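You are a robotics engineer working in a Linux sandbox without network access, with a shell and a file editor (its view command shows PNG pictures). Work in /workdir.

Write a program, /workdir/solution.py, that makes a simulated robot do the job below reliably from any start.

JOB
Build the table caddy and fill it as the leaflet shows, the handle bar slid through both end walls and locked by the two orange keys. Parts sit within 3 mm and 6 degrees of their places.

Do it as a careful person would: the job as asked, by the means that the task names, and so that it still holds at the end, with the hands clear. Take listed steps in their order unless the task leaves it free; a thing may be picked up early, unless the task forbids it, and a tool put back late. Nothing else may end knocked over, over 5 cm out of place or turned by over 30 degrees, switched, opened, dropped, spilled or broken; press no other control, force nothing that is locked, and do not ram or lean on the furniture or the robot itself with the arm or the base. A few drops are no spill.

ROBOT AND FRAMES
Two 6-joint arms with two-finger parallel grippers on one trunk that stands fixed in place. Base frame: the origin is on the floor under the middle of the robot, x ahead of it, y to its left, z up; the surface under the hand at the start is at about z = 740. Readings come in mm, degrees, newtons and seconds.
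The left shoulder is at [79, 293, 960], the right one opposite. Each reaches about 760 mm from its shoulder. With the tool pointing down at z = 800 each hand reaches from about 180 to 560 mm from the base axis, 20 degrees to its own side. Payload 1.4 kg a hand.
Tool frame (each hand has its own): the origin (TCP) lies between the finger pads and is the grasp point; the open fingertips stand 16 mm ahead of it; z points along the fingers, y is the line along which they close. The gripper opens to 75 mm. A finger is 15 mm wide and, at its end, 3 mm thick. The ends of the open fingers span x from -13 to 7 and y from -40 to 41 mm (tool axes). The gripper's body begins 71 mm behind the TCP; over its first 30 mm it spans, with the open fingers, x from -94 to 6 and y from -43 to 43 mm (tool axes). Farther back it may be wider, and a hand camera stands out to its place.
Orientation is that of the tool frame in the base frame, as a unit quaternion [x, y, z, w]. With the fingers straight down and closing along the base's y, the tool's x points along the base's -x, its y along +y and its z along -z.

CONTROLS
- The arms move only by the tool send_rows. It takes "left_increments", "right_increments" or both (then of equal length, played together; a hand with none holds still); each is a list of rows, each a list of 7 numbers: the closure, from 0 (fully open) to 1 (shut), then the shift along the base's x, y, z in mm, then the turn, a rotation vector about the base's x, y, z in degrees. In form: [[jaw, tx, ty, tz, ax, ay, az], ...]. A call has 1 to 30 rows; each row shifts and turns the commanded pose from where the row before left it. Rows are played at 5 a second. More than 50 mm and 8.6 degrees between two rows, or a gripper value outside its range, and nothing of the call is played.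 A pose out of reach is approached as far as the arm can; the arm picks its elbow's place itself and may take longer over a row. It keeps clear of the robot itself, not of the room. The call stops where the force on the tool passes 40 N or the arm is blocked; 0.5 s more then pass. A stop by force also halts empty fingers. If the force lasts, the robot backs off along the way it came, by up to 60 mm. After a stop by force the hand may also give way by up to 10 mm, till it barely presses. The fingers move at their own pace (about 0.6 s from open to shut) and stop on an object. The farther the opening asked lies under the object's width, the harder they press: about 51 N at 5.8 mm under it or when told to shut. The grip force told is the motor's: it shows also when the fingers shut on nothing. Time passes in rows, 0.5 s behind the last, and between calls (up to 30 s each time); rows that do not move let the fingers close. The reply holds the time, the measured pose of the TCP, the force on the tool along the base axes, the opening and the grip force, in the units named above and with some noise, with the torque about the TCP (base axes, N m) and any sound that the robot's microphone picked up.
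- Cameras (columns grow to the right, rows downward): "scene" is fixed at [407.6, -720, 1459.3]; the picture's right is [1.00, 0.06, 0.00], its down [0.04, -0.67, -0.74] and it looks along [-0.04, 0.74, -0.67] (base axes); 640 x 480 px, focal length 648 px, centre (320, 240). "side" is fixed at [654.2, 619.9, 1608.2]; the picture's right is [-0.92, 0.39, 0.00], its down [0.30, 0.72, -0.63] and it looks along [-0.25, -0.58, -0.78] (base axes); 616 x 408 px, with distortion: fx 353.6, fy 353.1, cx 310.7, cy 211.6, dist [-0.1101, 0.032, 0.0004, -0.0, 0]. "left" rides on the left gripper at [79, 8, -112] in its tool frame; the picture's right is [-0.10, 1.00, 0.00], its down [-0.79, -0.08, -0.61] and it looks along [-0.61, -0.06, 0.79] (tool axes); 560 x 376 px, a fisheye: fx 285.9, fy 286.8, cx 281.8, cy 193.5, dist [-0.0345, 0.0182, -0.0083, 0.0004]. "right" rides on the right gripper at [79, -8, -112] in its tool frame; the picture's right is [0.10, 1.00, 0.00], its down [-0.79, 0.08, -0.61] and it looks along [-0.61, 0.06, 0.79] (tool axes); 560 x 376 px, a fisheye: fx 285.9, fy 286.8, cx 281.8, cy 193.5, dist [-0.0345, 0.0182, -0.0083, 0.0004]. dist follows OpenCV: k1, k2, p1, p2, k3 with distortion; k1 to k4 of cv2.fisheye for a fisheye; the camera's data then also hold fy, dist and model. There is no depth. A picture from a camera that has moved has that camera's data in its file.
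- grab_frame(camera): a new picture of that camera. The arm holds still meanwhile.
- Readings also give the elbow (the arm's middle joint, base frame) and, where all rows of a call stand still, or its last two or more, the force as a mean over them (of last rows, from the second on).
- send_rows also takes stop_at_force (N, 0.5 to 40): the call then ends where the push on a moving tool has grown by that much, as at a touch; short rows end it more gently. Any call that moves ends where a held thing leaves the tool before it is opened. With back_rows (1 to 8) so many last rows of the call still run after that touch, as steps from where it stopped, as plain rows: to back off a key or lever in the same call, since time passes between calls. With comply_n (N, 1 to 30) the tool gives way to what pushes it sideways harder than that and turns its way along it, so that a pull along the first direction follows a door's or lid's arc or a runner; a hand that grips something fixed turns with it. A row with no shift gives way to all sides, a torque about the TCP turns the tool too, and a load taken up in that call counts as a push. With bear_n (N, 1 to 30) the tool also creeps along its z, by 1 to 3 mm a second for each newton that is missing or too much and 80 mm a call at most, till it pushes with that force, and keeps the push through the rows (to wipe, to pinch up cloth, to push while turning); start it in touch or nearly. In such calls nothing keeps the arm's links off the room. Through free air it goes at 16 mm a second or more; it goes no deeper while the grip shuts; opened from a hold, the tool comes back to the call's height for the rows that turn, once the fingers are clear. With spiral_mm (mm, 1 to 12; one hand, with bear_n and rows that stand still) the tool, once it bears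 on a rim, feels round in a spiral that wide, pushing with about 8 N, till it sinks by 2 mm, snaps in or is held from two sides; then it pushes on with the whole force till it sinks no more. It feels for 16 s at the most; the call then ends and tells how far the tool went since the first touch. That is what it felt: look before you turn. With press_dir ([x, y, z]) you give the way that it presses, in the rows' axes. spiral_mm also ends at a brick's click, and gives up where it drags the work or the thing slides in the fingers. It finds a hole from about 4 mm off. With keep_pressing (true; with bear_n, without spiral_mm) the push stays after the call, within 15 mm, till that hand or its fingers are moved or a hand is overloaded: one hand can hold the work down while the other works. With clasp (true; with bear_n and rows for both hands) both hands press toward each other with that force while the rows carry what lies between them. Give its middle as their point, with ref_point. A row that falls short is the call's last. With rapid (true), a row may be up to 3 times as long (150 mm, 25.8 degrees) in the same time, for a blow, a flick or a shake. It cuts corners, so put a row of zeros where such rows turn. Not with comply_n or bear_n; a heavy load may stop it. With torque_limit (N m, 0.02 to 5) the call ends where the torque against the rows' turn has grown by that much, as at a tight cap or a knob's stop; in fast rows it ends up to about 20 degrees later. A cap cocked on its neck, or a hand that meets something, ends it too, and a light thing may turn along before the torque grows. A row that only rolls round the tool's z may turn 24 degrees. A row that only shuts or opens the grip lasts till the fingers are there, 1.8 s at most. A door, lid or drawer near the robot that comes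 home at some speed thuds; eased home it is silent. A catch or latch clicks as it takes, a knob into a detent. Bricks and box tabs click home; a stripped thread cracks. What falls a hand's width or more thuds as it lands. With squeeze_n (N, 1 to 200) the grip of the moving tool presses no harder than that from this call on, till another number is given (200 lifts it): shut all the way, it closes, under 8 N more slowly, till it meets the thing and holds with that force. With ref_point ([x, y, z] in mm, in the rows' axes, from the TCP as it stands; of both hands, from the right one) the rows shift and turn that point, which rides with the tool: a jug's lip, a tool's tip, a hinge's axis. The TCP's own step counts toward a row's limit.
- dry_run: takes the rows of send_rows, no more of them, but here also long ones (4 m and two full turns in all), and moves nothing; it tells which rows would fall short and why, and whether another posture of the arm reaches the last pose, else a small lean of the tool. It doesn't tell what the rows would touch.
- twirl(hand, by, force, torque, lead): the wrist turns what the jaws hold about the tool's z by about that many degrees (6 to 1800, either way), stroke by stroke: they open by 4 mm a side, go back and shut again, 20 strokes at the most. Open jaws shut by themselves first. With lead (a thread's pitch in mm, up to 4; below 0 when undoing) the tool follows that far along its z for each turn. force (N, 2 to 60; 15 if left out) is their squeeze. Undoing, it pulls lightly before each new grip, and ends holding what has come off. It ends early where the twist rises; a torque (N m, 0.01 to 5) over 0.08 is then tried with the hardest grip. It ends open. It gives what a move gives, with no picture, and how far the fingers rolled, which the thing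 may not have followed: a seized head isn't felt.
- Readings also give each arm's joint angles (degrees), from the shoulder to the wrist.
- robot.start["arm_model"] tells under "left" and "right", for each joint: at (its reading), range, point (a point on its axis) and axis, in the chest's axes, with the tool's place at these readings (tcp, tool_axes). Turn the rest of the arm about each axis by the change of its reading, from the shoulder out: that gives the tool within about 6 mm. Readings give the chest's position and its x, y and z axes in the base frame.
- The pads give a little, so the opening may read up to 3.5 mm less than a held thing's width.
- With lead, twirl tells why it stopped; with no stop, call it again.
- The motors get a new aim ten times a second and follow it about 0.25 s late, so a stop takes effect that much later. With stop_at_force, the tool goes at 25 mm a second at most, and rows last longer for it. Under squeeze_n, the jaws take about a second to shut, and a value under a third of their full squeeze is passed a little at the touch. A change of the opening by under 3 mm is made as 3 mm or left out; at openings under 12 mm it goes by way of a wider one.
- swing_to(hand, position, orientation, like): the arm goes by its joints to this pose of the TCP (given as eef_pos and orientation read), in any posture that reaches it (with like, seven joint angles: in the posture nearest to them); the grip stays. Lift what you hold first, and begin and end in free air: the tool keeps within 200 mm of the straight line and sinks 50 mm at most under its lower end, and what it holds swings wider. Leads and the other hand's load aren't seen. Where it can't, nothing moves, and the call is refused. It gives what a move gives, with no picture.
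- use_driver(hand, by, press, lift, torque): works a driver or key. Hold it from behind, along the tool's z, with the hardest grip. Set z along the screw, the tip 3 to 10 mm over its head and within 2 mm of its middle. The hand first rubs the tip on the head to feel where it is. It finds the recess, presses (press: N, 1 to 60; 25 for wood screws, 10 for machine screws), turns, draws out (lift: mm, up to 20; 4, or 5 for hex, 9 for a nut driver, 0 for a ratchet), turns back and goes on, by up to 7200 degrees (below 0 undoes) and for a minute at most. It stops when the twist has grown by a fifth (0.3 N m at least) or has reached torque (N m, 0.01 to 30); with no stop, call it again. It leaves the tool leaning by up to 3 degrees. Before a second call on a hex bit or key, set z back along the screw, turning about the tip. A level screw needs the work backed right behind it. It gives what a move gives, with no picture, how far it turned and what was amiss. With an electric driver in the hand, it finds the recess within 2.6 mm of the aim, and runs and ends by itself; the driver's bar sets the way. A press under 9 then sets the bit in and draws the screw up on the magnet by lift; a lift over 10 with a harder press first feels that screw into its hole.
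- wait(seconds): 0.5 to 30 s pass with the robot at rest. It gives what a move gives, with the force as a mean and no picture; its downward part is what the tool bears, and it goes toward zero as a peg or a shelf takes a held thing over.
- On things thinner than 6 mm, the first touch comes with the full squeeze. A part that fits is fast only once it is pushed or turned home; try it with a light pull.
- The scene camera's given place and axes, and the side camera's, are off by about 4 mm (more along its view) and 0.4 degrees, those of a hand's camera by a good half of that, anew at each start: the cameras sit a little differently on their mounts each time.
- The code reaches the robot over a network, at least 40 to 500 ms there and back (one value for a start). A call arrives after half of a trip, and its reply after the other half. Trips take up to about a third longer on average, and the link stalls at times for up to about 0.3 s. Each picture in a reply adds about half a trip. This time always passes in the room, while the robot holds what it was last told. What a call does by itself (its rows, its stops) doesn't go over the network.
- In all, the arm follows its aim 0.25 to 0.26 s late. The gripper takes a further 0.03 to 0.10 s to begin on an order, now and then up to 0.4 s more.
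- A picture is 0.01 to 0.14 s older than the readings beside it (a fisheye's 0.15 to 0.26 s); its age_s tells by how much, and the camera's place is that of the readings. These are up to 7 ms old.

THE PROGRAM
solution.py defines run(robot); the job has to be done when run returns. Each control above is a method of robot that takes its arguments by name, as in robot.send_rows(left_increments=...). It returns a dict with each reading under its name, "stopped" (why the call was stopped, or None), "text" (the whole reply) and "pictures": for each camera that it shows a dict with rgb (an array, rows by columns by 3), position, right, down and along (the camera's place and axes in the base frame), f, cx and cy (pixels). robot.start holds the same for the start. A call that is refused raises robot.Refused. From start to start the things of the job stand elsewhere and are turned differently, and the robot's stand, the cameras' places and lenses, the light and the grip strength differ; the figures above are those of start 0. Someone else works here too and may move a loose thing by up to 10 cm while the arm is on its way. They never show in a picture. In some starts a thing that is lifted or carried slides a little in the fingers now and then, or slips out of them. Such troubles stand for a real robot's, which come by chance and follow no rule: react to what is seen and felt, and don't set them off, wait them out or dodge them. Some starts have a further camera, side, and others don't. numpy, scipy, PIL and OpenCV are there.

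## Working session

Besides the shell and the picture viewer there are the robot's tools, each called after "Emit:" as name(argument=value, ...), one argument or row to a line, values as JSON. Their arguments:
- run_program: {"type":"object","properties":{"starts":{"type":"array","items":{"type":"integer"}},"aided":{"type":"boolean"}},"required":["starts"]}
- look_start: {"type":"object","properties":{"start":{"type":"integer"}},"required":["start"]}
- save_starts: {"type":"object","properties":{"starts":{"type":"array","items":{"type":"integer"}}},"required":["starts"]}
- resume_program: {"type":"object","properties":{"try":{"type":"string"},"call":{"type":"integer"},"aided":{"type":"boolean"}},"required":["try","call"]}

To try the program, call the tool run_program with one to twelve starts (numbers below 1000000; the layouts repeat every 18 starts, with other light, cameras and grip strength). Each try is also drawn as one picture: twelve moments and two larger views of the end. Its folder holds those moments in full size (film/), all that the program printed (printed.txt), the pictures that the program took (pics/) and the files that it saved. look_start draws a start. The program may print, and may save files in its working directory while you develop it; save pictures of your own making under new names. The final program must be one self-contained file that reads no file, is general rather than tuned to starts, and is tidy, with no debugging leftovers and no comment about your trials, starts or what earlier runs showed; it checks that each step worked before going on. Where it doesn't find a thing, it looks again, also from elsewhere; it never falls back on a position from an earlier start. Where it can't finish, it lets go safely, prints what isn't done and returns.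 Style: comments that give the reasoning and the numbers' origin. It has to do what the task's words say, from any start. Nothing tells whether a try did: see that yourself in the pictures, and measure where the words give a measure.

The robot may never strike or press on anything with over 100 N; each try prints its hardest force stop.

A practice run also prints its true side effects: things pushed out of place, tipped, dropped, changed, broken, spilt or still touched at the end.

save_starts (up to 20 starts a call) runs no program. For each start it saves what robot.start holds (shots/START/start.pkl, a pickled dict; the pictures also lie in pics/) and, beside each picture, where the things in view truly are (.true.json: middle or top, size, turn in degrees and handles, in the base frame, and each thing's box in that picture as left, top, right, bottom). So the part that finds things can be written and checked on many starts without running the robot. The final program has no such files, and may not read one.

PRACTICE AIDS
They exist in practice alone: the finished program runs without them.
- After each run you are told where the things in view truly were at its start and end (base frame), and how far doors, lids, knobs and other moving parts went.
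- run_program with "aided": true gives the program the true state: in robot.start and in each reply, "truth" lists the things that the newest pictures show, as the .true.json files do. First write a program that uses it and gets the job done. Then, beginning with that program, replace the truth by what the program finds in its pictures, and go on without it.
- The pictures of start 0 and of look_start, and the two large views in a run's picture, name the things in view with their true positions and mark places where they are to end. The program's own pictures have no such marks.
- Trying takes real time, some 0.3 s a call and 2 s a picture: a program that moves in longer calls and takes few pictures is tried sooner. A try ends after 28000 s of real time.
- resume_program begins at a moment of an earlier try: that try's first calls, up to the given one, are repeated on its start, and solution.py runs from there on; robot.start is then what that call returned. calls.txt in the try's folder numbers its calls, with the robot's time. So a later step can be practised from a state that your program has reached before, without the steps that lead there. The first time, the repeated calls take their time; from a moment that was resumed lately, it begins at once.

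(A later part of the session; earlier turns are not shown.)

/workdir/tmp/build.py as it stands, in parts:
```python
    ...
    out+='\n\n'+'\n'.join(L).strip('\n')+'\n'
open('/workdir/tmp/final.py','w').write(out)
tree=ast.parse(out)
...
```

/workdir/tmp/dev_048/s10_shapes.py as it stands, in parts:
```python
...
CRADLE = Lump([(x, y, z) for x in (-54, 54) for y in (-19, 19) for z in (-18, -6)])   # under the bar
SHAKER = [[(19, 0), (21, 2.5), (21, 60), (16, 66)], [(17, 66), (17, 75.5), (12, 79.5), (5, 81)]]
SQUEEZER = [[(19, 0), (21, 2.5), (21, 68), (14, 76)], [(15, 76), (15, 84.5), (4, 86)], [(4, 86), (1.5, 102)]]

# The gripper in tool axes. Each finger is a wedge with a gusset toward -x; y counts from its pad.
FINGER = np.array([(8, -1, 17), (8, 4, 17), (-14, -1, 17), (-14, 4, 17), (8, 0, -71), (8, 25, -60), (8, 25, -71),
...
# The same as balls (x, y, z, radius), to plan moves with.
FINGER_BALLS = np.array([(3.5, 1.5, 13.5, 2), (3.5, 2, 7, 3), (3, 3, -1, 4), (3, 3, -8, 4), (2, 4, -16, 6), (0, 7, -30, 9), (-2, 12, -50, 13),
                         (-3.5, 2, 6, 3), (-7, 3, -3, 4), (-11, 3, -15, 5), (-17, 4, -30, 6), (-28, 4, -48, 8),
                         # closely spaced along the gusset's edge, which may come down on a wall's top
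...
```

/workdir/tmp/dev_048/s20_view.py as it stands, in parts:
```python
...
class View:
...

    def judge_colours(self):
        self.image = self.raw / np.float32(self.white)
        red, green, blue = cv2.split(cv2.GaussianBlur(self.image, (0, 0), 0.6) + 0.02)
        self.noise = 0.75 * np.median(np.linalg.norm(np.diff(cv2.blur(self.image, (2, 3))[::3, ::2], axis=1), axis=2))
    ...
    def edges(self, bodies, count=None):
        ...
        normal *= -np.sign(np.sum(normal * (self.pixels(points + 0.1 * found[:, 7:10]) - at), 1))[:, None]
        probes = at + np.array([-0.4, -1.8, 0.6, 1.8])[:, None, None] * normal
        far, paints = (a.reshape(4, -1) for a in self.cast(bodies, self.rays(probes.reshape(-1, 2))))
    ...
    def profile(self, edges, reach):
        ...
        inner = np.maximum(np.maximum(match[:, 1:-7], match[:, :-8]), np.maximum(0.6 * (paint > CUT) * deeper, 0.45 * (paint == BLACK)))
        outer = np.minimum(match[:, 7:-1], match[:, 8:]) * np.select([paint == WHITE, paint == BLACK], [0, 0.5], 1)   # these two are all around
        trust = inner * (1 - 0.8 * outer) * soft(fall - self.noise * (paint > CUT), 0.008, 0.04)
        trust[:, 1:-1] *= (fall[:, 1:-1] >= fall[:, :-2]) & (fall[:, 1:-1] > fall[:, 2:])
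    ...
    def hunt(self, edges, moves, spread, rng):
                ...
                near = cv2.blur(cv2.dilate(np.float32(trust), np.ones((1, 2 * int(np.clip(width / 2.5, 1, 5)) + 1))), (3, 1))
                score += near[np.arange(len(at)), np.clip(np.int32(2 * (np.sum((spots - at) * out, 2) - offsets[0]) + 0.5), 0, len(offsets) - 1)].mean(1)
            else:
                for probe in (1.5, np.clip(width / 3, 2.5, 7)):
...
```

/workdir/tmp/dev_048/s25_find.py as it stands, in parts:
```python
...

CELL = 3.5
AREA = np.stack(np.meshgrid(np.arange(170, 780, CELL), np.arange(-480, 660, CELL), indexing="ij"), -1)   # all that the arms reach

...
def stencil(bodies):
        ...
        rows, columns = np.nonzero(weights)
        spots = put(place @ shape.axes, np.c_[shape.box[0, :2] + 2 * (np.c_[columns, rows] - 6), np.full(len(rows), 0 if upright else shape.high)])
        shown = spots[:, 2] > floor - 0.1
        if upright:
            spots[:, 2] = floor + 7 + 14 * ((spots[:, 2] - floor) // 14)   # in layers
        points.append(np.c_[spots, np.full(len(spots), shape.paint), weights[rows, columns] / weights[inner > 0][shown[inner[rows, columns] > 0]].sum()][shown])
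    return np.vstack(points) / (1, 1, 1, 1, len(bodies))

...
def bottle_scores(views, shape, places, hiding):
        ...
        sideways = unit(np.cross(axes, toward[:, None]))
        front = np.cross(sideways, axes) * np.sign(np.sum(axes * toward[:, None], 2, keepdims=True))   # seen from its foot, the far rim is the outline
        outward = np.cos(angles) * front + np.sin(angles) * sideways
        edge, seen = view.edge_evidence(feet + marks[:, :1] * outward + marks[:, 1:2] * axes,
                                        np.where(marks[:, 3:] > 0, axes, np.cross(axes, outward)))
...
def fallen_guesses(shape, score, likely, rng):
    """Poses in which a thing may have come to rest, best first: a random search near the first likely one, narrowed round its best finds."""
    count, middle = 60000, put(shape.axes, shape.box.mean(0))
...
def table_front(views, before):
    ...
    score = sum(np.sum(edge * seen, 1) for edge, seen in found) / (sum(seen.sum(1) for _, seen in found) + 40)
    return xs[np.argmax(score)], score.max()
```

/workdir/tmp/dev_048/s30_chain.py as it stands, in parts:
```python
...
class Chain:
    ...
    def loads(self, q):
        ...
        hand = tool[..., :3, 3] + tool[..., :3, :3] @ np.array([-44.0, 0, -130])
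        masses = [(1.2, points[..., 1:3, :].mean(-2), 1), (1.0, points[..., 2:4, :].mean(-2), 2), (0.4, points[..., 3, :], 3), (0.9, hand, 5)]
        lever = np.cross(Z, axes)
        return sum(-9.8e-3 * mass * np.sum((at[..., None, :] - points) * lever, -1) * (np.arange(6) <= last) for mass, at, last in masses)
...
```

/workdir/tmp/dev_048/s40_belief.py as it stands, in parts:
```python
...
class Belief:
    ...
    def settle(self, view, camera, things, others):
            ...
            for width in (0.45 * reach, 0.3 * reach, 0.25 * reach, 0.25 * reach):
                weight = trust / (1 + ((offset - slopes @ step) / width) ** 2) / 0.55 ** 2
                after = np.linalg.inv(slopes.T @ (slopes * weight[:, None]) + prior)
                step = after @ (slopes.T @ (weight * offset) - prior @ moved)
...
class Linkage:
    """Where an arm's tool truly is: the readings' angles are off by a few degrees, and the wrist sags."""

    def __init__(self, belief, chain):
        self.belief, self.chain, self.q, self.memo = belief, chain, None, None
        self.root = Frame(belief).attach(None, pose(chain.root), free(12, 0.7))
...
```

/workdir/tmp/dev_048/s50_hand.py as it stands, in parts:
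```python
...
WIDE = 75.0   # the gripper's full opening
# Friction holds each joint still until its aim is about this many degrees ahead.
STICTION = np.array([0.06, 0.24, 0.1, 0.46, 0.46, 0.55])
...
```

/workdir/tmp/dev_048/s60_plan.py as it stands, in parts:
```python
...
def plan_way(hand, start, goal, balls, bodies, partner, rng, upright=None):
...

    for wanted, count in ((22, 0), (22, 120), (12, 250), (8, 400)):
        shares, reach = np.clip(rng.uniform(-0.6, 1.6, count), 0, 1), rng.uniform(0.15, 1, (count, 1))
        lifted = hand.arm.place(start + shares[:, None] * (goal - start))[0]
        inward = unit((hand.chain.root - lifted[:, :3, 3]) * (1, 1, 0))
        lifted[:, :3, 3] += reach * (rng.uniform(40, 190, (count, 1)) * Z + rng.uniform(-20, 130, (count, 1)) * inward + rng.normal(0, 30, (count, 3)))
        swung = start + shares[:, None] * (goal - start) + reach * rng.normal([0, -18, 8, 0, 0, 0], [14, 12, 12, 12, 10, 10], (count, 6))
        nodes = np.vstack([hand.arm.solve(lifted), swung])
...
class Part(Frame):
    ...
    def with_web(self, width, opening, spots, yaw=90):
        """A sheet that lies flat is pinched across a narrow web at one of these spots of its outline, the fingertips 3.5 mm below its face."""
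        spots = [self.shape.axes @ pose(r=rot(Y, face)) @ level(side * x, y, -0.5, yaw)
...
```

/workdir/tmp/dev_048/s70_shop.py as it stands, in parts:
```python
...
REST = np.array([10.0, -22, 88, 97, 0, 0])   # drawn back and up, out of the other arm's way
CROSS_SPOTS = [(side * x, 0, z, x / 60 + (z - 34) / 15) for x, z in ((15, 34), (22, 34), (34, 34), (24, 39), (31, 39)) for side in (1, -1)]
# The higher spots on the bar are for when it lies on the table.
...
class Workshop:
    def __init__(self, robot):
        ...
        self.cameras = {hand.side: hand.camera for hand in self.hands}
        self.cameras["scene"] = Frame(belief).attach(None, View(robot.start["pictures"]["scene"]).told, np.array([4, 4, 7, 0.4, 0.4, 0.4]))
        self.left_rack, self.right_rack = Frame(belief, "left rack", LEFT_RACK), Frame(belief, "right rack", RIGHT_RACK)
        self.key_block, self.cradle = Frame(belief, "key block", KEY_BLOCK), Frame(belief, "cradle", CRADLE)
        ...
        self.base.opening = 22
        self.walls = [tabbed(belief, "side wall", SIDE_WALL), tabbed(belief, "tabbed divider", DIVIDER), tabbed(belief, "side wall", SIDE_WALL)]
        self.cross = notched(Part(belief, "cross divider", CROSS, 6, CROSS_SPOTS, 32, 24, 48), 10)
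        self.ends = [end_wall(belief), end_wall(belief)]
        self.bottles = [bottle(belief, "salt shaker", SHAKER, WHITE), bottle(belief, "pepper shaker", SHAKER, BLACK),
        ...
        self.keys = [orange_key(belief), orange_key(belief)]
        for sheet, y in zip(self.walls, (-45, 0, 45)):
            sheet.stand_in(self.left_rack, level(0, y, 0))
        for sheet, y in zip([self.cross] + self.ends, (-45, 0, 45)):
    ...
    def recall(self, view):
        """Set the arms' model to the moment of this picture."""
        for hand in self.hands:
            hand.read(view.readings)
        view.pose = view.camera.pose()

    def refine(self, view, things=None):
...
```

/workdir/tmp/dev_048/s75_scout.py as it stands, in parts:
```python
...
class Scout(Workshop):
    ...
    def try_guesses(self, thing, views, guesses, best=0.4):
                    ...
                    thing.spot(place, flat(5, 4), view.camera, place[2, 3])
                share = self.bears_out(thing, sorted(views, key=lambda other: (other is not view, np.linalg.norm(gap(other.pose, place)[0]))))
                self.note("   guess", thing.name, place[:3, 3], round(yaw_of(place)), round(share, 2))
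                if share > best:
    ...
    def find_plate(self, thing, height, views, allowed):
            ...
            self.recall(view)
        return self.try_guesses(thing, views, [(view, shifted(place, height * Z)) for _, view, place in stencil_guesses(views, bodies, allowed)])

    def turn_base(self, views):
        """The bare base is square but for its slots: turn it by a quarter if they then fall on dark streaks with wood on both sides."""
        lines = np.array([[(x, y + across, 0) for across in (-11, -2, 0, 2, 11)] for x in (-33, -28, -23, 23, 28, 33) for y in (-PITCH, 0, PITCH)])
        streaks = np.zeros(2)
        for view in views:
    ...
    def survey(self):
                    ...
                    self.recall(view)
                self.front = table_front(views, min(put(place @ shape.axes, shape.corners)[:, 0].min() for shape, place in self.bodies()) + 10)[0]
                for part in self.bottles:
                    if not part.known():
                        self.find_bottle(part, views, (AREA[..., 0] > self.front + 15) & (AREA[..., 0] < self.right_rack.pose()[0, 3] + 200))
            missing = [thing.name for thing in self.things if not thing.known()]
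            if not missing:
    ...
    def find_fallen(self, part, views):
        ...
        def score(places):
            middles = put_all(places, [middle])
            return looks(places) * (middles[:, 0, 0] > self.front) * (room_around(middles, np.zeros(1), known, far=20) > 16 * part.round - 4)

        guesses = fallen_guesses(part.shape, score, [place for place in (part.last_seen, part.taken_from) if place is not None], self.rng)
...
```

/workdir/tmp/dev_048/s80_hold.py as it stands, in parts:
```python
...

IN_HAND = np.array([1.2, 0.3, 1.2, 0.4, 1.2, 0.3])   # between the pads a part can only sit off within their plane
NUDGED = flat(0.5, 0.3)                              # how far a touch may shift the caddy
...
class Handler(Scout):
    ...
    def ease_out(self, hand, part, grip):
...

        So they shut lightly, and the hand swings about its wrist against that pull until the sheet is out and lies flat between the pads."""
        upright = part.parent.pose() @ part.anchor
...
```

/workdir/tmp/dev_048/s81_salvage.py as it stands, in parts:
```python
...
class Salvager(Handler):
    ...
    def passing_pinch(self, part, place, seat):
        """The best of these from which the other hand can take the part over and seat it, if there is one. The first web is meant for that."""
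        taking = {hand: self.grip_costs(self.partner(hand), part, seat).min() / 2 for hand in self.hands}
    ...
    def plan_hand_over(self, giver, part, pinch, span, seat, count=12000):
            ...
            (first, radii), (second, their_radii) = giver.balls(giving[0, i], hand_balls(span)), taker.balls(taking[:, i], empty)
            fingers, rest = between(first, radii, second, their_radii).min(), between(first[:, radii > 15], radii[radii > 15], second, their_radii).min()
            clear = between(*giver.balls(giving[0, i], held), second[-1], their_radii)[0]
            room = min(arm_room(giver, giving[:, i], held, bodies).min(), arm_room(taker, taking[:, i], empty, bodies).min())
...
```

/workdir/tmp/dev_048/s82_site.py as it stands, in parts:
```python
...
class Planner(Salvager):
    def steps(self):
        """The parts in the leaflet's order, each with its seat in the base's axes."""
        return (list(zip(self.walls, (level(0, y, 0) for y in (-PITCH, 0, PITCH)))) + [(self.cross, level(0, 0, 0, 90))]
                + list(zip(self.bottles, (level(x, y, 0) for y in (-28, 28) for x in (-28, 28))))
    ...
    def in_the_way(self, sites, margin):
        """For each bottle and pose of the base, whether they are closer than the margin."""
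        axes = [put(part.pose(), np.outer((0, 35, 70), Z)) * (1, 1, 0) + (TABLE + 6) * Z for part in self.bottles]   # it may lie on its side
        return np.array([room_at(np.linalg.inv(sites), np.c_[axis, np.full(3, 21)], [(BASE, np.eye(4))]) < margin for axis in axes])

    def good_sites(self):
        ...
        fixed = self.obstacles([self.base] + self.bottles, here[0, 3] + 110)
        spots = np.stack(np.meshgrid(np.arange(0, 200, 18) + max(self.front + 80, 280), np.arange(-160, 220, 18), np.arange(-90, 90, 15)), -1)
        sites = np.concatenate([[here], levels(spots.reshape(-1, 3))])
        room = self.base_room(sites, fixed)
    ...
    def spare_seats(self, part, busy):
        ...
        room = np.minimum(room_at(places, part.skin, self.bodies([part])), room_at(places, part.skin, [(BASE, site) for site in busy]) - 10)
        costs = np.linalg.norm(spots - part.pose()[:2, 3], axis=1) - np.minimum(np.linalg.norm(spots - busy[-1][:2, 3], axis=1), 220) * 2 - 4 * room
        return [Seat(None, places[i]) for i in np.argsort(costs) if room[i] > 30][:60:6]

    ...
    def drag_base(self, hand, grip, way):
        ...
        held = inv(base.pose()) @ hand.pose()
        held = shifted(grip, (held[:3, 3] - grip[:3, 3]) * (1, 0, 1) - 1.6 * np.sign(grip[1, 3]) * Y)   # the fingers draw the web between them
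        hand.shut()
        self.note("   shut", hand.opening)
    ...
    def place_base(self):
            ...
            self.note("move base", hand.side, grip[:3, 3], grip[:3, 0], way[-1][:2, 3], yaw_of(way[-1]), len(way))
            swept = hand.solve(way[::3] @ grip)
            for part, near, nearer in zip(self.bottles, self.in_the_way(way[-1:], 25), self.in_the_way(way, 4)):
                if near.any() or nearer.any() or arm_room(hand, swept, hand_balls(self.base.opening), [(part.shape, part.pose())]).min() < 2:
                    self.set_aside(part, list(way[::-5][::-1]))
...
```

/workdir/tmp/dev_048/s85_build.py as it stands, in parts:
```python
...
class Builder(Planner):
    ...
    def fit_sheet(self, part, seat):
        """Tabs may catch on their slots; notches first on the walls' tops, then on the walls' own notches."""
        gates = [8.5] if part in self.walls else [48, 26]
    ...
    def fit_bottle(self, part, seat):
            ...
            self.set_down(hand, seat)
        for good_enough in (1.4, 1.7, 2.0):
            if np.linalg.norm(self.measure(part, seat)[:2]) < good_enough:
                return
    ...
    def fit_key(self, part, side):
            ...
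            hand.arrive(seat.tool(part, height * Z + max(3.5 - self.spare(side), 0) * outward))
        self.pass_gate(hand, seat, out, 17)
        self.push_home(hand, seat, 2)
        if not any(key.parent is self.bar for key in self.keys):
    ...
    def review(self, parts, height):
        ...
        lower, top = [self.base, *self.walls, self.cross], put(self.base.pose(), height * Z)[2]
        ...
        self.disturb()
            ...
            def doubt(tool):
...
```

```bash
cd /workdir; export OMP_NUM_THREADS=1; cat > tmp/e5.py <<'E'
import sys; sys.path.insert(0,'/workdir/tmp')
from ed import sub
sub('s10_shapes.py',
"""(2, 4, -16, 6), (0, 7, -30, 9), (-2, 12, -50, 13),
                         (-3.5, 2, 6, 3),""","""(2, 4, -16, 6), (0, 7, -30, 9),
                         (-2, 12, -50, 13), (-3.5, 2, 6, 3),""",
"# The gripper in tool axes. Each finger is a wedge with a gusset toward -x; y counts from its pad.",
"# The gripper in tool axes, from its stated sizes and from pictures of it.\n# Each finger is a wedge with a gusset toward -x; y counts from its pad.",
"SHAKER = [[","# The bottles' profiles: (radius, height) of body, cap and nozzle.\nSHAKER = [[")
sub('s20_view.py',
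"""    def judge_colours(self):
""",'''    def judge_colours(self):
        """The limits are log ratios of the channels, with the table as white; each lies between a paint and the one most like it."""
''',
"""        outer = np.minimum(match[:, 7:-1], match[:, 8:]) * np.select([paint == WHITE, paint == BLACK], [0, 0.5], 1)   # these two are all around
""","""        # The edge's paint should end there, but for white and black, which are all around.
        outer = np.minimum(match[:, 7:-1], match[:, 8:]) * np.select([paint == WHITE, paint == BLACK], [0, 0.5], 1)
""",
"""                score += near[np.arange(len(at)), np.clip(np.int32(2 * (np.sum((spots - at) * out, 2) - offsets[0]) + 0.5), 0, len(offsets) - 1)].mean(1)
""","""                cells = np.clip(np.int32(2 * (np.sum((spots - at) * out, 2) - offsets[0]) + 0.5), 0, len(offsets) - 1)
                score += near[np.arange(len(at)), cells].mean(1)
""",
"""        probes = at + np.array([-0.4""","""        # An edge is of use only if it isn't hidden and the paint changes across it: rays just inside and outside it tell.
        probes = at + np.array([-0.4""")
sub('s25_find.py',
"""        spots = put(place @ shape.axes, np.c_[shape.box[0, :2] + 2 * (np.c_[columns, rows] - 6), np.full(len(rows), 0 if upright else shape.high)])
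""","""        depths = np.full(len(rows), 0 if upright else shape.high)
        spots = put(place @ shape.axes, np.c_[shape.box[0, :2] + 2 * (np.c_[columns, rows] - 6), depths])
""",
"""        points.append(np.c_[spots, np.full(len(spots), shape.paint), weights[rows, columns] / weights[inner > 0][shown[inner[rows, columns] > 0]].sum()][shown])
""","""        weights /= weights[inner > 0][shown[inner[rows, columns] > 0]].sum()
        points.append(np.c_[spots, np.full(len(spots), shape.paint), weights[rows, columns]][shown])
""",
"""        front = np.cross(sideways, axes) * np.sign(np.sum(axes * toward[:, None], 2, keepdims=True))   # seen from its foot, the far rim is the outline
""","""        # seen from its foot, the far rim is the outline
        front = np.cross(sideways, axes) * np.sign(np.sum(axes * toward[:, None], 2, keepdims=True))
""",
'''best first: a random search near the first likely one, narrowed round its best finds."""''','''best first: a random search that narrows, round the first likely one."""''',
"CELL = 3.5\n","CELL = 3.5   # the search's grid: about what two pixels cover from a lookout\n")
sub('s30_chain.py',
"""(1.0, points[..., 2:4, :].mean(-2), 2), (0.4,""","""(1.0, points[..., 2:4, :].mean(-2), 2),
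                  (0.4,""")
sub('s40_belief.py',
'''    """Where an arm's tool truly is: the readings' angles are off by a few degrees, and the wrist sags."""
''','''    """Where an arm's tool truly is: the readings' angles are off by a few degrees, and the wrist sags.

    The first doubts are sized to give the stated error at the fingertips: some millimetres and 2 to 6 degrees."""
''',
"""                weight = trust / (1 + ((offset - slopes @ step) / width) ** 2) / 0.55 ** 2
""","""                weight = trust / (1 + ((offset - slopes @ step) / width) ** 2) / 0.55 ** 2   # an edge is found to about half a pixel
""")
sub('s50_hand.py',
"# Friction holds each joint still until its aim is about this many degrees ahead.","# Friction holds each joint still until its aim is about this many degrees ahead: the lag of its reading in slow moves.")
sub('s60_plan.py',
"""        lifted[:, :3, 3] += reach * (rng.uniform(40, 190, (count, 1)) * Z + rng.uniform(-20, 130, (count, 1)) * inward + rng.normal(0, 30, (count, 3)))
""","""        up, back = rng.uniform(40, 190, (count, 1)), rng.uniform(-20, 130, (count, 1))
        lifted[:, :3, 3] += reach * (up * Z + back * inward + rng.normal(0, 30, (count, 3)))
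""",
"""    for wanted, count in ((22, 0), (22, 120), (12, 250), (8, 400)):
""","""    # First the straight way, then ever more random detours with ever less room (mm); 8 still covers the arm's scatter.
    for wanted, count in ((22, 0), (22, 120), (12, 250), (8, 400)):
""",
'''"""A sheet that lies flat is pinched across a narrow web at one of these spots of its outline, the fingertips 3.5 mm below its face."""''',
'''"""A sheet that lies flat is pinched across a narrow web at one of these spots, the fingertips 3.5 mm below its face."""''')
sub('s70_shop.py',
"""        self.walls = [tabbed(belief, "side wall", SIDE_WALL), tabbed(belief, "tabbed divider", DIVIDER), tabbed(belief, "side wall", SIDE_WALL)]
""","""        self.walls = [tabbed(belief, "side wall", SIDE_WALL), tabbed(belief, "tabbed divider", DIVIDER),
                      tabbed(belief, "side wall", SIDE_WALL)]
""",
"""        for sheet, y in zip(self.walls, (-45, 0, 45)):
""","""        # The racks' slots are 45 mm apart and 12 mm deep, the key block's holes 44 mm apart.
        for sheet, y in zip(self.walls, (-45, 0, 45)):
""",
"""        self.cameras["scene"] = Frame(belief).attach(None, View(robot.start["pictures"]["scene"]).told, np.array([4, 4, 7, 0.4, 0.4, 0.4]))
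""","""        mount = np.array([4, 4, 7, 0.4, 0.4, 0.4])   # as stated for the scene camera
        self.cameras["scene"] = Frame(belief).attach(None, View(robot.start["pictures"]["scene"]).told, mount)
""",
"CROSS_SPOTS = [","# Where the pads may go on a part: (x, y, z, cost). On the cross divider that is between the walls that it comes down on.\nCROSS_SPOTS = [")
sub('s75_scout.py',
"""                share = self.bears_out(thing, sorted(views, key=lambda other: (other is not view, np.linalg.norm(gap(other.pose, place)[0]))))
""","""                nearest = sorted(views, key=lambda other: (other is not view, np.linalg.norm(gap(other.pose, place)[0])))
                share = self.bears_out(thing, nearest)
""",
"""        return self.try_guesses(thing, views, [(view, shifted(place, height * Z)) for _, view, place in stencil_guesses(views, bodies, allowed)])
""","""        guesses = [(view, shifted(place, height * Z)) for _, view, place in stencil_guesses(views, bodies, allowed)]
        return self.try_guesses(thing, views, guesses)
""",
"""for across in (-11, -2, 0, 2, 11)] for x in""","""for across in (-11, -2, 0, 2, 11)]
                          for x in""",
"""                self.front = table_front(views, min(put(place @ shape.axes, shape.corners)[:, 0].min() for shape, place in self.bodies()) + 10)[0]
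                for part in self.bottles:
                    if not part.known():
                        self.find_bottle(part, views, (AREA[..., 0] > self.front + 15) & (AREA[..., 0] < self.right_rack.pose()[0, 3] + 200))
""","""                nearest = min(put(place @ shape.axes, shape.corners)[:, 0].min() for shape, place in self.bodies())
                self.front = table_front(views, nearest + 10)
                allowed = (AREA[..., 0] > self.front + 15) & (AREA[..., 0] < self.right_rack.pose()[0, 3] + 200)
                for part in self.bottles:
                    if not part.known():
                        self.find_bottle(part, views, allowed)
""",
"""            return looks(places) * (middles[:, 0, 0] > self.front) * (room_around(middles, np.zeros(1), known, far=20) > 16 * part.round - 4)
""","""            vacant = room_around(middles, np.zeros(1), known, far=20) > 16 * part.round - 4
            return looks(places) * vacant * (middles[:, 0, 0] > self.front)
""")
sub('s25_find.py',"    return xs[np.argmax(score)], score.max()","    return xs[np.argmax(score)]")
sub('s80_hold.py',
'''So they shut lightly, and the hand swings about its wrist against that pull until the sheet is out and lies flat between the pads."""''',
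'''So they shut lightly, and the hand swings about its wrist against that pull until the sheet is out and flat between the pads."""''',
"IN_HAND = np.array(","# Doubts are sigmas along and about a frame's own axes, in mm and degrees.\nIN_HAND = np.array(")
sub('s81_salvage.py',
'''"""The best of these from which the other hand can take the part over and seat it, if there is one. The first web is meant for that."""''',
'''"""The best pinch, if any, from which the other hand can take the part over and seat it. The first web is meant for that."""''',
"""            fingers, rest = between(first, radii, second, their_radii).min(), between(first[:, radii > 15], radii[radii > 15], second, their_radii).min()
""","""            fingers = between(first, radii, second, their_radii).min()
            rest = between(first[:, radii > 15], radii[radii > 15], second, their_radii).min()
""")
sub('s82_site.py',
'''whether they are closer than the margin."""
        axes = [put(part.pose(), np.outer((0, 35, 70), Z)) * (1, 1, 0) + (TABLE + 6) * Z for part in self.bottles]   # it may lie on its side
''','''whether they are closer than the margin. A bottle may lie on its side."""
        axes = [put(part.pose(), np.outer((0, 35, 70), Z)) * (1, 1, 0) + (TABLE + 6) * Z for part in self.bottles]
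''',
"""        spots = np.stack(np.meshgrid(np.arange(0, 200, 18) + max(self.front + 80, 280), np.arange(-160, 220, 18), np.arange(-90, 90, 15)), -1)
""","""        xs, ys = np.arange(0, 200, 18) + max(self.front + 80, 280), np.arange(-160, 220, 18)   # where the arms' reaches overlap
        spots = np.stack(np.meshgrid(xs, ys, np.arange(-90, 90, 15)), -1)
""",
"""                for hand in self.hands:
                    costs = station_costs(hand, base, levels([goal, np.r_[here[:2, 3], yaw_of(here)]])[:, None] @ grips, 0, bodies, base.opening)
                    options += [(cost, hand, grip, goal) for cost, grip in zip(costs.sum(0) + own + abs(spin) / 90, grips) if np.isfinite(cost)]
""","""                tools = levels([goal, np.r_[here[:2, 3], yaw_of(here)]])[:, None] @ grips
                for hand in self.hands:
                    costs = station_costs(hand, base, tools, 0, bodies, base.opening).sum(0) + own + abs(spin) / 90
                    options += [(cost, hand, grip, goal) for cost, grip in zip(costs, grips) if np.isfinite(cost)]
""",
"""        costs = np.linalg.norm(spots - part.pose()[:2, 3], axis=1) - np.minimum(np.linalg.norm(spots - busy[-1][:2, 3], axis=1), 220) * 2 - 4 * room
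""","""        from_work = np.minimum(np.linalg.norm(spots - busy[-1][:2, 3], axis=1), 220)
        costs = np.linalg.norm(spots - part.pose()[:2, 3], axis=1) - 2 * from_work - 4 * room
""",
"""        held = shifted(grip, (held[:3, 3] - grip[:3, 3]) * (1, 0, 1) - 1.6 * np.sign(grip[1, 3]) * Y)   # the fingers draw the web between them
""","""        # the fingers will draw the web between them
        held = shifted(grip, (held[:3, 3] - grip[:3, 3]) * (1, 0, 1) - 1.6 * np.sign(grip[1, 3]) * Y)
""",
"""            swept = hand.solve(way[::3] @ grip)
""","""            swept, balls = hand.solve(way[::3] @ grip), hand_balls(self.base.opening)
""",
"arm_room(hand, swept, hand_balls(self.base.opening), [","arm_room(hand, swept, balls, [",
'''        """The parts in the leaflet's order, each with its seat in the base's axes."""
''','''        """The parts in the leaflet's order, each with its seat in the base's axes (x along the bar).

        Its top view has salt and pepper along one side wall, sauce and mustard behind them."""
''')
sub('s85_build.py',
"""        groups = [(placed(self.family(part)), placed(lower), self.bodies(self.family(part) + lower), np.r_[part.pose()[:2, 3], top]) for part in parts]
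""","""        groups = [(placed(self.family(part)), placed(lower), self.bodies(self.family(part) + lower), np.r_[part.pose()[:2, 3], top])
                  for part in parts]
""",
'''"""Tabs may catch on their slots; notches first on the walls' tops, then on the walls' own notches."""''',
'''"""The 9 mm tabs may catch on their slots; notches on the 48 mm walls' tops, then on the walls' own notches halfway down."""''',
"""        self.pass_gate(hand, seat, out, 17)
""","""        self.pass_gate(hand, seat, out, 17)   # the stem's length
""",
"""        for good_enough in (1.4, 1.7, 2.0):
""","""        for good_enough in (1.4, 1.7, 2.0):   # of the 3 mm allowed, about 1 goes to the estimate's error
""",
"""    except Trouble as trouble:
        print(f"Stopped: {trouble}.""","""    except Exception as trouble:   # whatever it was, the hands have to let go and draw back
        print(f"Stopped: {trouble}.""",
"""        except (Trouble, robot.Refused) as trouble:
            print(f"While""","""        except Exception as trouble:
            print(f"While""")
E
python tmp/e5.py && python tmp/build.py && grep -n "table_front" tmp/*.py dev/*.py | cut -c1-80; python tmp/fd6.py q 0 5
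```

```text
used once: ['run']
2833 lines; longest 140 ; over 140: 0
tmp/e5.py:90:"""                self.front = table_front(views, min(put(place @ 
tmp/e5.py:95:                self.front = table_front(views, nearest + 10)
tmp/fd.py:27:    print(s,'%.1fs'%(time.time()-t0),' | '.join(o),'front',table_fr
tmp/final.py:777:def table_front(views, before):
tmp/final.py:1829:                self.front = table_front(views, nearest + 10)
tmp/final_037.py:748:def table_front(views, before):
tmp/final_037.py:1754:                self.front = table_front(views, min(put(pl
dev/s25_find.py:155:def table_front(views, before):
dev/s75_scout.py:129:                self.front = table_front(views, nearest + 1
0 12s left -7,-3 0d | righ -6,-1 0d | key  -5,-1 0d | base -7,-2 1d | hand -5,-3 0d | salt -8,-3 | pepp -8,-2 | sauc -6,-3 | must -8,-3 front 190.0
5 12s left -2,1 -0d | righ -3,1 -0d | key  -3,2 -0d | base -3,1 0d | hand -2,3 -0d | salt -2,4 | pepp -2,2 | sauc -2,2 | must -1,2 front 194.5
```

```bash
cd /workdir; export OMP_NUM_THREADS=1; python - <<'E'
import sys; sys.path.insert(0,'/workdir/tmp')
from ed import sub
sub('s85_build.py',
"""        print(f"Stopped: {trouble}.""","""        builder.note(__import__("traceback").format_exc())   # dev
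        print(f"Stopped: {trouble}.""",
"except (Trouble, self.robot.Refused, np.linalg.LinAlgError) as trouble:","except (Trouble, self.robot.Refused, ValueError) as trouble:   # the last: a fit or a plan had nothing to go on")
E
cat > tmp/ov.py <<'E'
from fake import *
_f=Hand.follow; C={}
def follow(self,path,*a,**k):
    p=self.load
    if p is not None:
        c=put_all(self.arm.place(np.array(path))[0]@p.local(),[put(p.shape.axes,p.shape.box.mean(0))])[:,0]
        d=c[:,0]-S.w.front; b=np.abs(put(inv(S.w.base.pose()),c)[:,:2]).max(1)
        e=C.setdefault(p.name,np.zeros(5)); e+=[len(d),(d<0).sum(),(d<40).sum(),(b<80).sum(),0]; e[4]=max(e[4],c[:,2].max()-740)
    return _f(self,path,*a,**k)
Hand.follow=follow
for s in map(int,sys.argv[1:]):
    C.clear(); w=make(s)
    try: w.build()
    except Trouble as e: print(e)
    print(s,' | '.join('%s %d %d %d %d h%d'%(k[:5],*v) for k,v in C.items()),flush=True)
E
(python tmp/ov.py 2 7 14 > tmp/o1.txt 2>&1 &); python tmp/ov.py 1 8 11; sleep 20; cat tmp/o1.txt
```

```text
1 side  68 0 0 34 h101 | tabbe 34 0 0 18 h119 | cross 77 0 0 33 h155 | salt  41 0 0 24 h223 | peppe 50 0 7 27 h161 | sauce 33 0 0 24 h164 | musta 45 0 0 27 h205 | end w 149 0 0 76 h261 | handl 76 0 0 30 h137 | key 91 0 0 45 h207
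8 side  76 0 0 38 h103 | tabbe 37 0 0 18 h104 | cross 47 0 0 29 h146 | salt  43 0 0 26 h163 | peppe 38 0 0 26 h176 | sauce 42 0 0 26 h185 | musta 48 0 0 23 h178 | end w 112 0 36 71 h260 | handl 89 0 0 30 h140 | key 106 0 21 48 h215
11 peppe 77 0 2 26 h162 | side  81 0 0 39 h169 | tabbe 35 0 0 18 h108 | cross 45 0 0 28 h136 | salt  43 0 0 21 h189 | sauce 36 0 0 21 h165 | musta 51 0 0 28 h219 | end w 110 0 32 70 h240 | handl 93 0 0 30 h209 | key 102 0 20 52 h230
2 side  80 0 0 39 h118 | tabbe 35 0 0 19 h106 | cross 45 0 0 28 h130 | salt  41 0 0 20 h154 | peppe 50 0 7 29 h159 | sauce 36 0 0 21 h160 | musta 46 0 0 28 h188 | end w 110 0 31 70 h238 | handl 95 0 0 35 h183 | key 103 0 20 49 h211
7 sauce 69 0 0 24 h173 | side  69 0 0 34 h100 | tabbe 34 0 0 15 h100 | cross 46 0 0 28 h132 | salt  42 0 0 21 h212 | peppe 49 0 0 29 h165 | musta 50 0 0 33 h232 | end w 107 0 31 69 h234 | handl 95 0 0 30 h167 | key 102 0 20 50 h210
14 side  69 0 0 32 h106 | tabbe 35 0 0 17 h102 | cross 48 0 0 30 h149 | salt  47 0 2 29 h148 | peppe 43 0 0 24 h158 | sauce 44 0 0 23 h170 | musta 43 0 0 21 h204 | end w 120 0 3 77 h292 | handl 74 0 0 30 h137 | key 103 0 16 50 h217
```

```bash
cd /workdir; cat tmp/drops.py; grep -hE "DROP|FOUND|TROUBLE|hand over|lay down|CHECKPOINT|RESULT|real" runs/039*/log.txt | cut -c1-150 | head -70; grep -l "slipped out" runs/*/log.txt
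```

```text
import sys; sys.path.insert(0,'/workdir/dev')
from harness import *
ORDERS=[[11,12,10,4],[10,11,12,6],[12,10,11,0],[11,10,12,7]]
@main
def run(robot):
    s=start_no(); D.rng=np.random.default_rng(s)
    w=Builder(robot); w.persist(w.survey); w.mark('survey')
    for k in ORDERS[s%4]:
        part,local=w.steps()[k]
        seat=Seat(None,level(340,20,752,-45)@local) if not part.round else Seat(w.base,local)
        if not part.round: seat=Seat(None,shifted(seat.local,(0,0,0 if k>9 else 40)))
        try:
            D.armed=True
            try: w.bring(part,seat)
            except Trouble as e: log('TROUBLE',e)
            w.regroup()
            hand,st,out=w.bring(part,seat)
            w.observe(hand,st,out,part.entry+12); w.inspect(hand); log('SALVAGED',versus(w,part))
            D.armed=True
            try: w.go(hand,hand.solve(level(400,330 if hand.side=='left' else -200,900)@pose(r=DOWN)))
            except Trouble as e: log('TROUBLE',e)
            w.regroup()
        except Trouble as e:
            log('GAVE UP',e); D.armed=None
            for h in w.hands:
                if h.load is not None: p,h.load=h.load,None; p.lose(); h.open(60)
                try: w.get_clear(h)
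                except Trouble: pass
            part.last_seen=None
        w.mark(part.name)
[20 24s] CHECKPOINT 20 survey
[31 56s] DROP key row 7 of 23
[32 58s] TROUBLE the key slipped out of the fingers
[56 94s] CHECKPOINT 56 views
[56 94s] FOUND key belief [ 407.7 -237.2  743. ] tilt 90 | truth [405.0, -235.0, 743.0] yaw 111.0 tilt 90
[69 124s] lay down key [ 310. -116.  743.]
[92 171s] hand over left [-12.29  12.29  83.52  74.46  29.6  -77.84] [ 4.07 -0.   29.14] [-0.41  0.   -0.91]
[115 214s] DROP key row 5 of 11
[116 217s] TROUBLE the key slipped out of the fingers
[140 253s] CHECKPOINT 140 views
[140 253s] FOUND key belief [ 423.4 -132.3  743. ] tilt 90 | truth [421.0, -131.0, 743.0] yaw -66.0 tilt 90
[140 253s] CHECKPOINT 140 key
[150 279s] DROP key row 5 of 25
[151 281s] TROUBLE the key slipped out of the fingers
[175 316s] CHECKPOINT 175 views
[175 316s] FOUND key belief [ 438.1 -211.7  751.4] tilt 67 | truth [436.0, -209.0, 752.0] yaw -75.0 tilt 67
[189 346s] hand over right [ 36.1    2.02 101.93  15.88 -25.21 -66.62] [-1.39  0.   29.9 ] [ 0.14  0.   -0.99]
[214 394s] DROP key row 11 of 23
[215 398s] TROUBLE the key slipped out of the fingers
[239 435s] CHECKPOINT 239 views
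[239 435s] FOUND key belief [429.2  98.7 743. ] tilt 90 | truth [427.0, 101.0, 743.0] yaw -178.0 tilt 90
[239 435s] CHECKPOINT 239 key
[254 466s] TROUBLE no good place to lay the handle bar
[259 478s] CHECKPOINT 259 handle bar
[268 494s] DROP salt shaker row 10 of 23
[269 497s] TROUBLE the salt shaker slipped out of the fingers
[293 534s] CHECKPOINT 293 views
[293 534s] FOUND salt shaker belief [627.  104.6 797.1] tilt 139 | truth [-8112.0, 514.0, -60001.0] yaw -69.0 tilt 91
[304 570s] CHECKPOINT 304 salt shaker
[304 570s] real 538 s
[20 29s] CHECKPOINT 20 survey
[30 62s] DROP handle bar row 16 of 23
[31 66s] TROUBLE the handle bar slipped out of the fingers
[55 106s] CHECKPOINT 55 views
[55 106s] FOUND handle bar belief [410.2 -59.7 743. ] tilt 0 | truth [417.0, -55.0, 746.0] yaw -178.0 tilt 180
[73 153s] DROP handle bar row 14 of 25
[74 159s] TROUBLE the handle bar slipped out of the fingers
[98 199s] CHECKPOINT 98 views
[98 199s] FOUND handle bar belief [ 450.  -148.4  743. ] tilt 0 | truth [456.0, -144.0, 744.0] yaw -112.0 tilt 180
[98 199s] CHECKPOINT 98 handle bar
[109 229s] DROP key row 9 of 15
[110 232s] TROUBLE the key slipped out of the fingers
[134 271s] CHECKPOINT 134 views
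[134 271s] FOUND key belief [484.8 -23.2 743. ] tilt 90 | truth [463.0, -245.0, 770.0] yaw -90.0 tilt 0
[151 310s] lay down key [338. 178. 743.]
[175 360s] hand over left [-30.65   5.56  91.45  45.12  17.89  45.34] [ 2.76 -0.   29.61] [-0.28  0.   -0.96]
[197 408s] DROP key row 2 of 10
[198 410s] TROUBLE the key slipped out of the fingers
[222 453s] CHECKPOINT 222 views
[222 453s] FOUND key belief [392.5 -46.1 761.5] tilt 2 | truth [463.0, -245.0, 770.0] yaw -90.0 tilt 0
[222 453s] CHECKPOINT 222 key
[234 482s] DROP key row 10 of 17
[235 486s] TROUBLE the key slipped out of the fingers
[259 528s] CHECKPOINT 259 views
[259 528s] FOUND key belief [372.1  -9.3 743. ] tilt 90 | truth [463.0, -245.0, 770.0] yaw -90.0 tilt 0
[274 563s] hand over right [ 12.66   6.39  82.9   61.57 -32.5   71.04] [ 1.39  0.   29.9 ] [-0.14  0.   -0.99]
[299 613s] DROP key row 19 of 23
[300 619s] TROUBLE the key slipped out of the fingers
[324 662s] CHECKPOINT 324 views
[324 662s] FOUND key belief [366.1 342.8 743. ] tilt 90 | truth [463.0, -245.0, 770.0] yaw -90.0 tilt 0
[324 662s] CHECKPOINT 324 key
[333 689s] DROP sauce bottle row 8 of 20
[334 692s] TROUBLE the sauce bottle slipped out of the fingers
[358 733s] CHECKPOINT 358 views
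[358 733s] FOUND sauce bottle belief [740.9 325.5 761.6] tilt 90 | truth [627.0, 473.0, 791.0] yaw -154.0 tilt 0
[360 747s] CHECKPOINT 360 sauce bottle
[360 747s] real 645 s
[20 24s] CHECKPOINT 20 survey
[30 53s] DROP key row 10 of 26
[31 56s] TROUBLE the key slipped out of the fingers
runs/028_start10/log.txt
runs/031_start20/log.txt
runs/031_start21/log.txt
runs/031_start22/log.txt
runs/031_start23/log.txt
runs/032_start13/log.txt
runs/032_start17/log.txt
runs/033_start13/log.txt
runs/038_start31/log.txt
runs/039_start20/log.txt
runs/039_start21/log.txt
runs/039_start22/log.txt
runs/039_start23/log.txt
runs/045_start45/log.txt
```

```bash
cd /workdir; grep -E "slipped out" runs/0{28,32,33,38,45}*/log.txt | cut -c1-140; grep -hE "DROP (salt|pepp|sauc|must)" -A40 runs/03[19]*/log.txt | grep -E "DROP (salt|pepp|sauc|must)|FOUND (salt|pepp|sauc|must)|SALVAGED|GAVE UP" | cut -c1-170 | head -50
```

```text
runs/028_start10/log.txt:[327 521s] TROUBLE the end wall slipped out of the fingers F [0.8, 1.2, -0.5]
runs/028_start10/log.txt:[329 526s] TROUBLE the end wall slipped out of the fingers F [-0.9, -0.3, 0.7]
runs/028_start10/log.txt:[331 528s] TROUBLE the end wall slipped out of the fingers F [1.5, 2.5, 1.1]
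runs/028_start10/log.txt:[333 530s] TROUBLE the end wall slipped out of the fingers F [1.7, 3.0, 1.1]
runs/028_start10/log.txt:[335 533s] TROUBLE the end wall slipped out of the fingers F [1.9, 2.0, 0.3]
runs/028_start10/log.txt:    raise Trouble(f"the {self.load.name} slipped out of the fingers")
runs/028_start10/log.txt:s50_hand.Trouble: the end wall slipped out of the fingers
runs/032_start13/log.txt:[576 901s] TROUBLE the end wall slipped out of the fingers
runs/032_start13/log.txt:[675 1089s] TROUBLE the end wall slipped out of the fingers
runs/032_start13/log.txt:[773 1287s] TROUBLE the end wall slipped out of the fingers
runs/032_start13/log.txt:[835 1411s] TROUBLE the end wall slipped out of the fingers
runs/032_start17/log.txt:[247 455s] TROUBLE the sauce bottle slipped out of the fingers
runs/033_start13/log.txt:[575 902s] TROUBLE the end wall slipped out of the fingers
runs/038_start31/log.txt:[649 1082s] TROUBLE the handle bar slipped out of the fingers
runs/045_start45/log.txt:[237 457s] TROUBLE the pepper shaker slipped out of the fingers
[184 338s] DROP salt shaker row 12 of 24
[209 380s] FOUND salt shaker belief [483.5 201.7 768.7] tilt 87 | truth [382.0, 265.0, 761.0] yaw -120.0 tilt 90
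[233 430s] FOUND salt shaker belief [483.6 202.8 770.1] tilt 86 | truth [382.0, 265.0, 761.0] yaw -120.0 tilt 90
[245 462s] GAVE UP missed the salt shaker
[252 477s] GAVE UP no way to pick up the handle bar as it lies
[131 275s] DROP sauce bottle row 12 of 19
[156 321s] FOUND sauce bottle belief [567.3 308.9 825.1] tilt 82 | truth [593.0, 311.0, 824.0] yaw 78.0 tilt 97
[173 359s] GAVE UP missed the sauce bottle
[33 56s] DROP pepper shaker row 9 of 24
[58 98s] FOUND pepper shaker belief [137.1 125.1 805.9] tilt 92 | truth [379.0, 305.0, 761.0] yaw -9.0 tilt 90
[58 98s] GAVE UP no way to pick up the pepper shaker as it lies
[109 207s] DROP mustard bottle row 5 of 21
[134 249s] FOUND mustard bottle belief [376.8 220.5 761.6] tilt 90 | truth [375.0, 222.0, 761.0] yaw 3.0 tilt 90
[153 297s] SALVAGED belief [510.9  59.7 857.6] tilt 1 | truth [511.0, 62.0, 858.0] yaw 95.0 tilt 1
[160 328s] GAVE UP no free way for the right hand
[268 494s] DROP salt shaker row 10 of 23
[293 534s] FOUND salt shaker belief [627.  104.6 797.1] tilt 139 | truth [-8112.0, 514.0, -60001.0] yaw -69.0 tilt 91
[301 564s] GAVE UP missed the salt shaker
[333 689s] DROP sauce bottle row 8 of 20
[358 733s] FOUND sauce bottle belief [740.9 325.5 761.6] tilt 90 | truth [627.0, 473.0, 791.0] yaw -154.0 tilt 0
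[358 733s] GAVE UP no way to pick up the sauce bottle as it lies
[298 540s] DROP mustard bottle row 16 of 22
[323 580s] FOUND mustard bottle belief [339.7 266.3 760.7] tilt 90 | truth [339.0, 270.0, 761.0] yaw 66.0 tilt 90
[356 659s] SALVAGED belief [514.1  56.8 862.3] tilt 0 | truth [514.0, 61.0, 863.0] yaw 68.0 tilt 0
[357 670s] DROP mustard bottle row 5 of 18
[382 709s] FOUND mustard bottle belief [478.8  64.4 772.9] tilt 90 | truth [479.0, 69.0, 773.0] yaw 8.0 tilt 90
```

```bash
cd /workdir; grep -B5 -A22 "slipped out" runs/045_start45/log.txt | grep -v guess | cut -c1-150; grep -B4 -A8 "slipped out" runs/032_start17/log.txt | cut -c1-150; sed -n '234,238p' runs/045_start45/calls.txt; sed -n '244,248p' runs/032_start17/calls.txt
```

```text
[227 439s] pepper shaker left [ 0.    0.   82.45] [ 0.  0. -1.]
[231 446s]   look l leftra:98 pepper:48 sauceb:67 
[235 452s]   look l leftra:98 pepper:44 sauceb:75 
[236 456s]    shut 34.1
[237 457s] STOPPED stopped in row 7 (left hand): the held thing left the tool; the commanded pose is now the measured one
[237 457s] TROUBLE the pepper shaker slipped out of the fingers
[261 498s] CHECKPOINT 261 views
[261 498s] TRUTH 
[261 498s] FOUND pepper shaker no truth
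[261 498s] pepper shaker left [ 0.    0.   82.45] [ 0.  0. -1.]
[265 519s]   look l leftra:100 sauceb:65 pepper:48 
[268 523s]   look l leftra:98 pepper:40 sauceb:67 
[271 529s]    shut 33.8
[279 548s]   look r leftra:96 rightr:96 base:96 sidewa:63 tabbed:94 sidewa:61 crossd:66 endwal:86 saltsh:41 sauceb:97 mustar:76 handle:100 pepper:61 
[281 550s]   look l leftra:87 base:94 sidewa:42 tabbed:90 sidewa:72 crossd:90 saltsh:84 pepper:37 sauceb:94 mustar:44 handle:86 
[283 554s] gate 48 [-0.34 -0.42 52.03  0.23  0.09  0.05] [ 1.14 -0.26 42.08 -0.02 -0.07  0.18] F [0.1, -0.1, -0.8]
[288 560s]   look r leftra:91 rightr:96 base:94 sidewa:69 tabbed:91 sidewa:64 crossd:58 endwal:78 saltsh:52 pepper:76 handle:99 
[290 562s]   look l leftra:96 keyblo:87 base:90 sidewa:42 tabbed:92 sidewa:74 crossd:95 saltsh:63 pepper:25 sauceb:93 mustar:46 handle:78 
[291 565s] down [ 0.9   0.17  1.25 -0.04 -0.21  0.01] F [0.5, 0.6, 0.7]
[292 566s] down [-0.05 -0.32  1.24  0.02 -0.06 -0.19] F [0.0, 0.1, -0.9]
[240 440s]   look l leftra:100 rightr:100 base:95 sidewa:63 tabbed:76 sidewa:71 crossd:48 endwal:68 endwal:65 saltsh:55 pepper:33 sauceb:56 mustar:37 
[244 446s]   look l leftra:100 rightr:100 base:95 sidewa:64 tabbed:81 sidewa:60 crossd:47 endwal:68 endwal:26 saltsh:61 pepper:60 sauceb:59 mustar:38 
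[245 450s]    shut 29.1
[247 455s] STOPPED stopped in row 7 (left hand): the held thing left the tool; the commanded pose is now the measured one
[247 455s] TROUBLE the sauce bottle slipped out of the fingers
[271 496s] CHECKPOINT 271 views
[271 496s] TRUTH sauce bottle [434 267 761] y86.0 t90;
[271 496s]    guess sauce bottle [381.94 267.55 763.82] -97 0.67
[271 496s]    guess sauce bottle [467.26 262.78 762.59] -92 0.41
[271 496s]    guess sauce bottle [382.28 268.19 759.86] -174 0.66
[271 496s]    guess sauce bottle [381.57 264.14 764.44] 87 0.67
[271 496s]    guess sauce bottle [380.51 267.05 763.12] -95 0.68
[271 496s]    guess sauce bottle [465.65 262.89 759.88] 137 0.41
234 451.9 s wait
235 452.1 s grab_frame
236 455.5 s send_rows
237 457.4 s send_rows
238 458.8 s send_rows
244 446.1 s grab_frame
245 450.2 s send_rows
246 452.1 s send_rows
247 455.1 s send_rows
248 456.4 s send_rows
```

```bash
cd /workdir; cat > tmp/drops2.py <<'E'
import sys; sys.path.insert(0,'/workdir/dev')
from harness import *
class Early:
    def __init__(s,r): s.r=r
    def uniform(s,a,b): return s.r.uniform(0.1,0.4)
@main
def run(robot):
    s=start_no(); D.rng=Early(np.random.default_rng(s))
    w=Builder(robot); w.persist(w.survey); w.mark('survey')
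    for k in np.roll([4,5,6,7],s):
        part,local=w.steps()[k]
        seat=Seat(w.base,local)
        try:
            D.armed=True
            try: w.bring(part,seat)
            except Trouble as e: log('TROUBLE',e)
            def step():
                hand,st,out=w.bring(part,seat)
                w.observe(hand,st,out,part.entry+12); log('SALVAGED',versus(w,part))
                w.set_aside(part,[w.base.pose()])
            w.regroup(); w.persist(step)
        except Trouble as e:
            log('GAVE UP',e); D.armed=None
            for h in w.hands:
                if h.load is not None: p,h.load=h.load,None; p.lose(); h.open(60)
                try: w.get_clear(h)
                except Trouble: pass
            part.last_seen=None
        w.mark(part.name)
E
cp tmp/drops2.py solution.py
```

```text
(no output)
```

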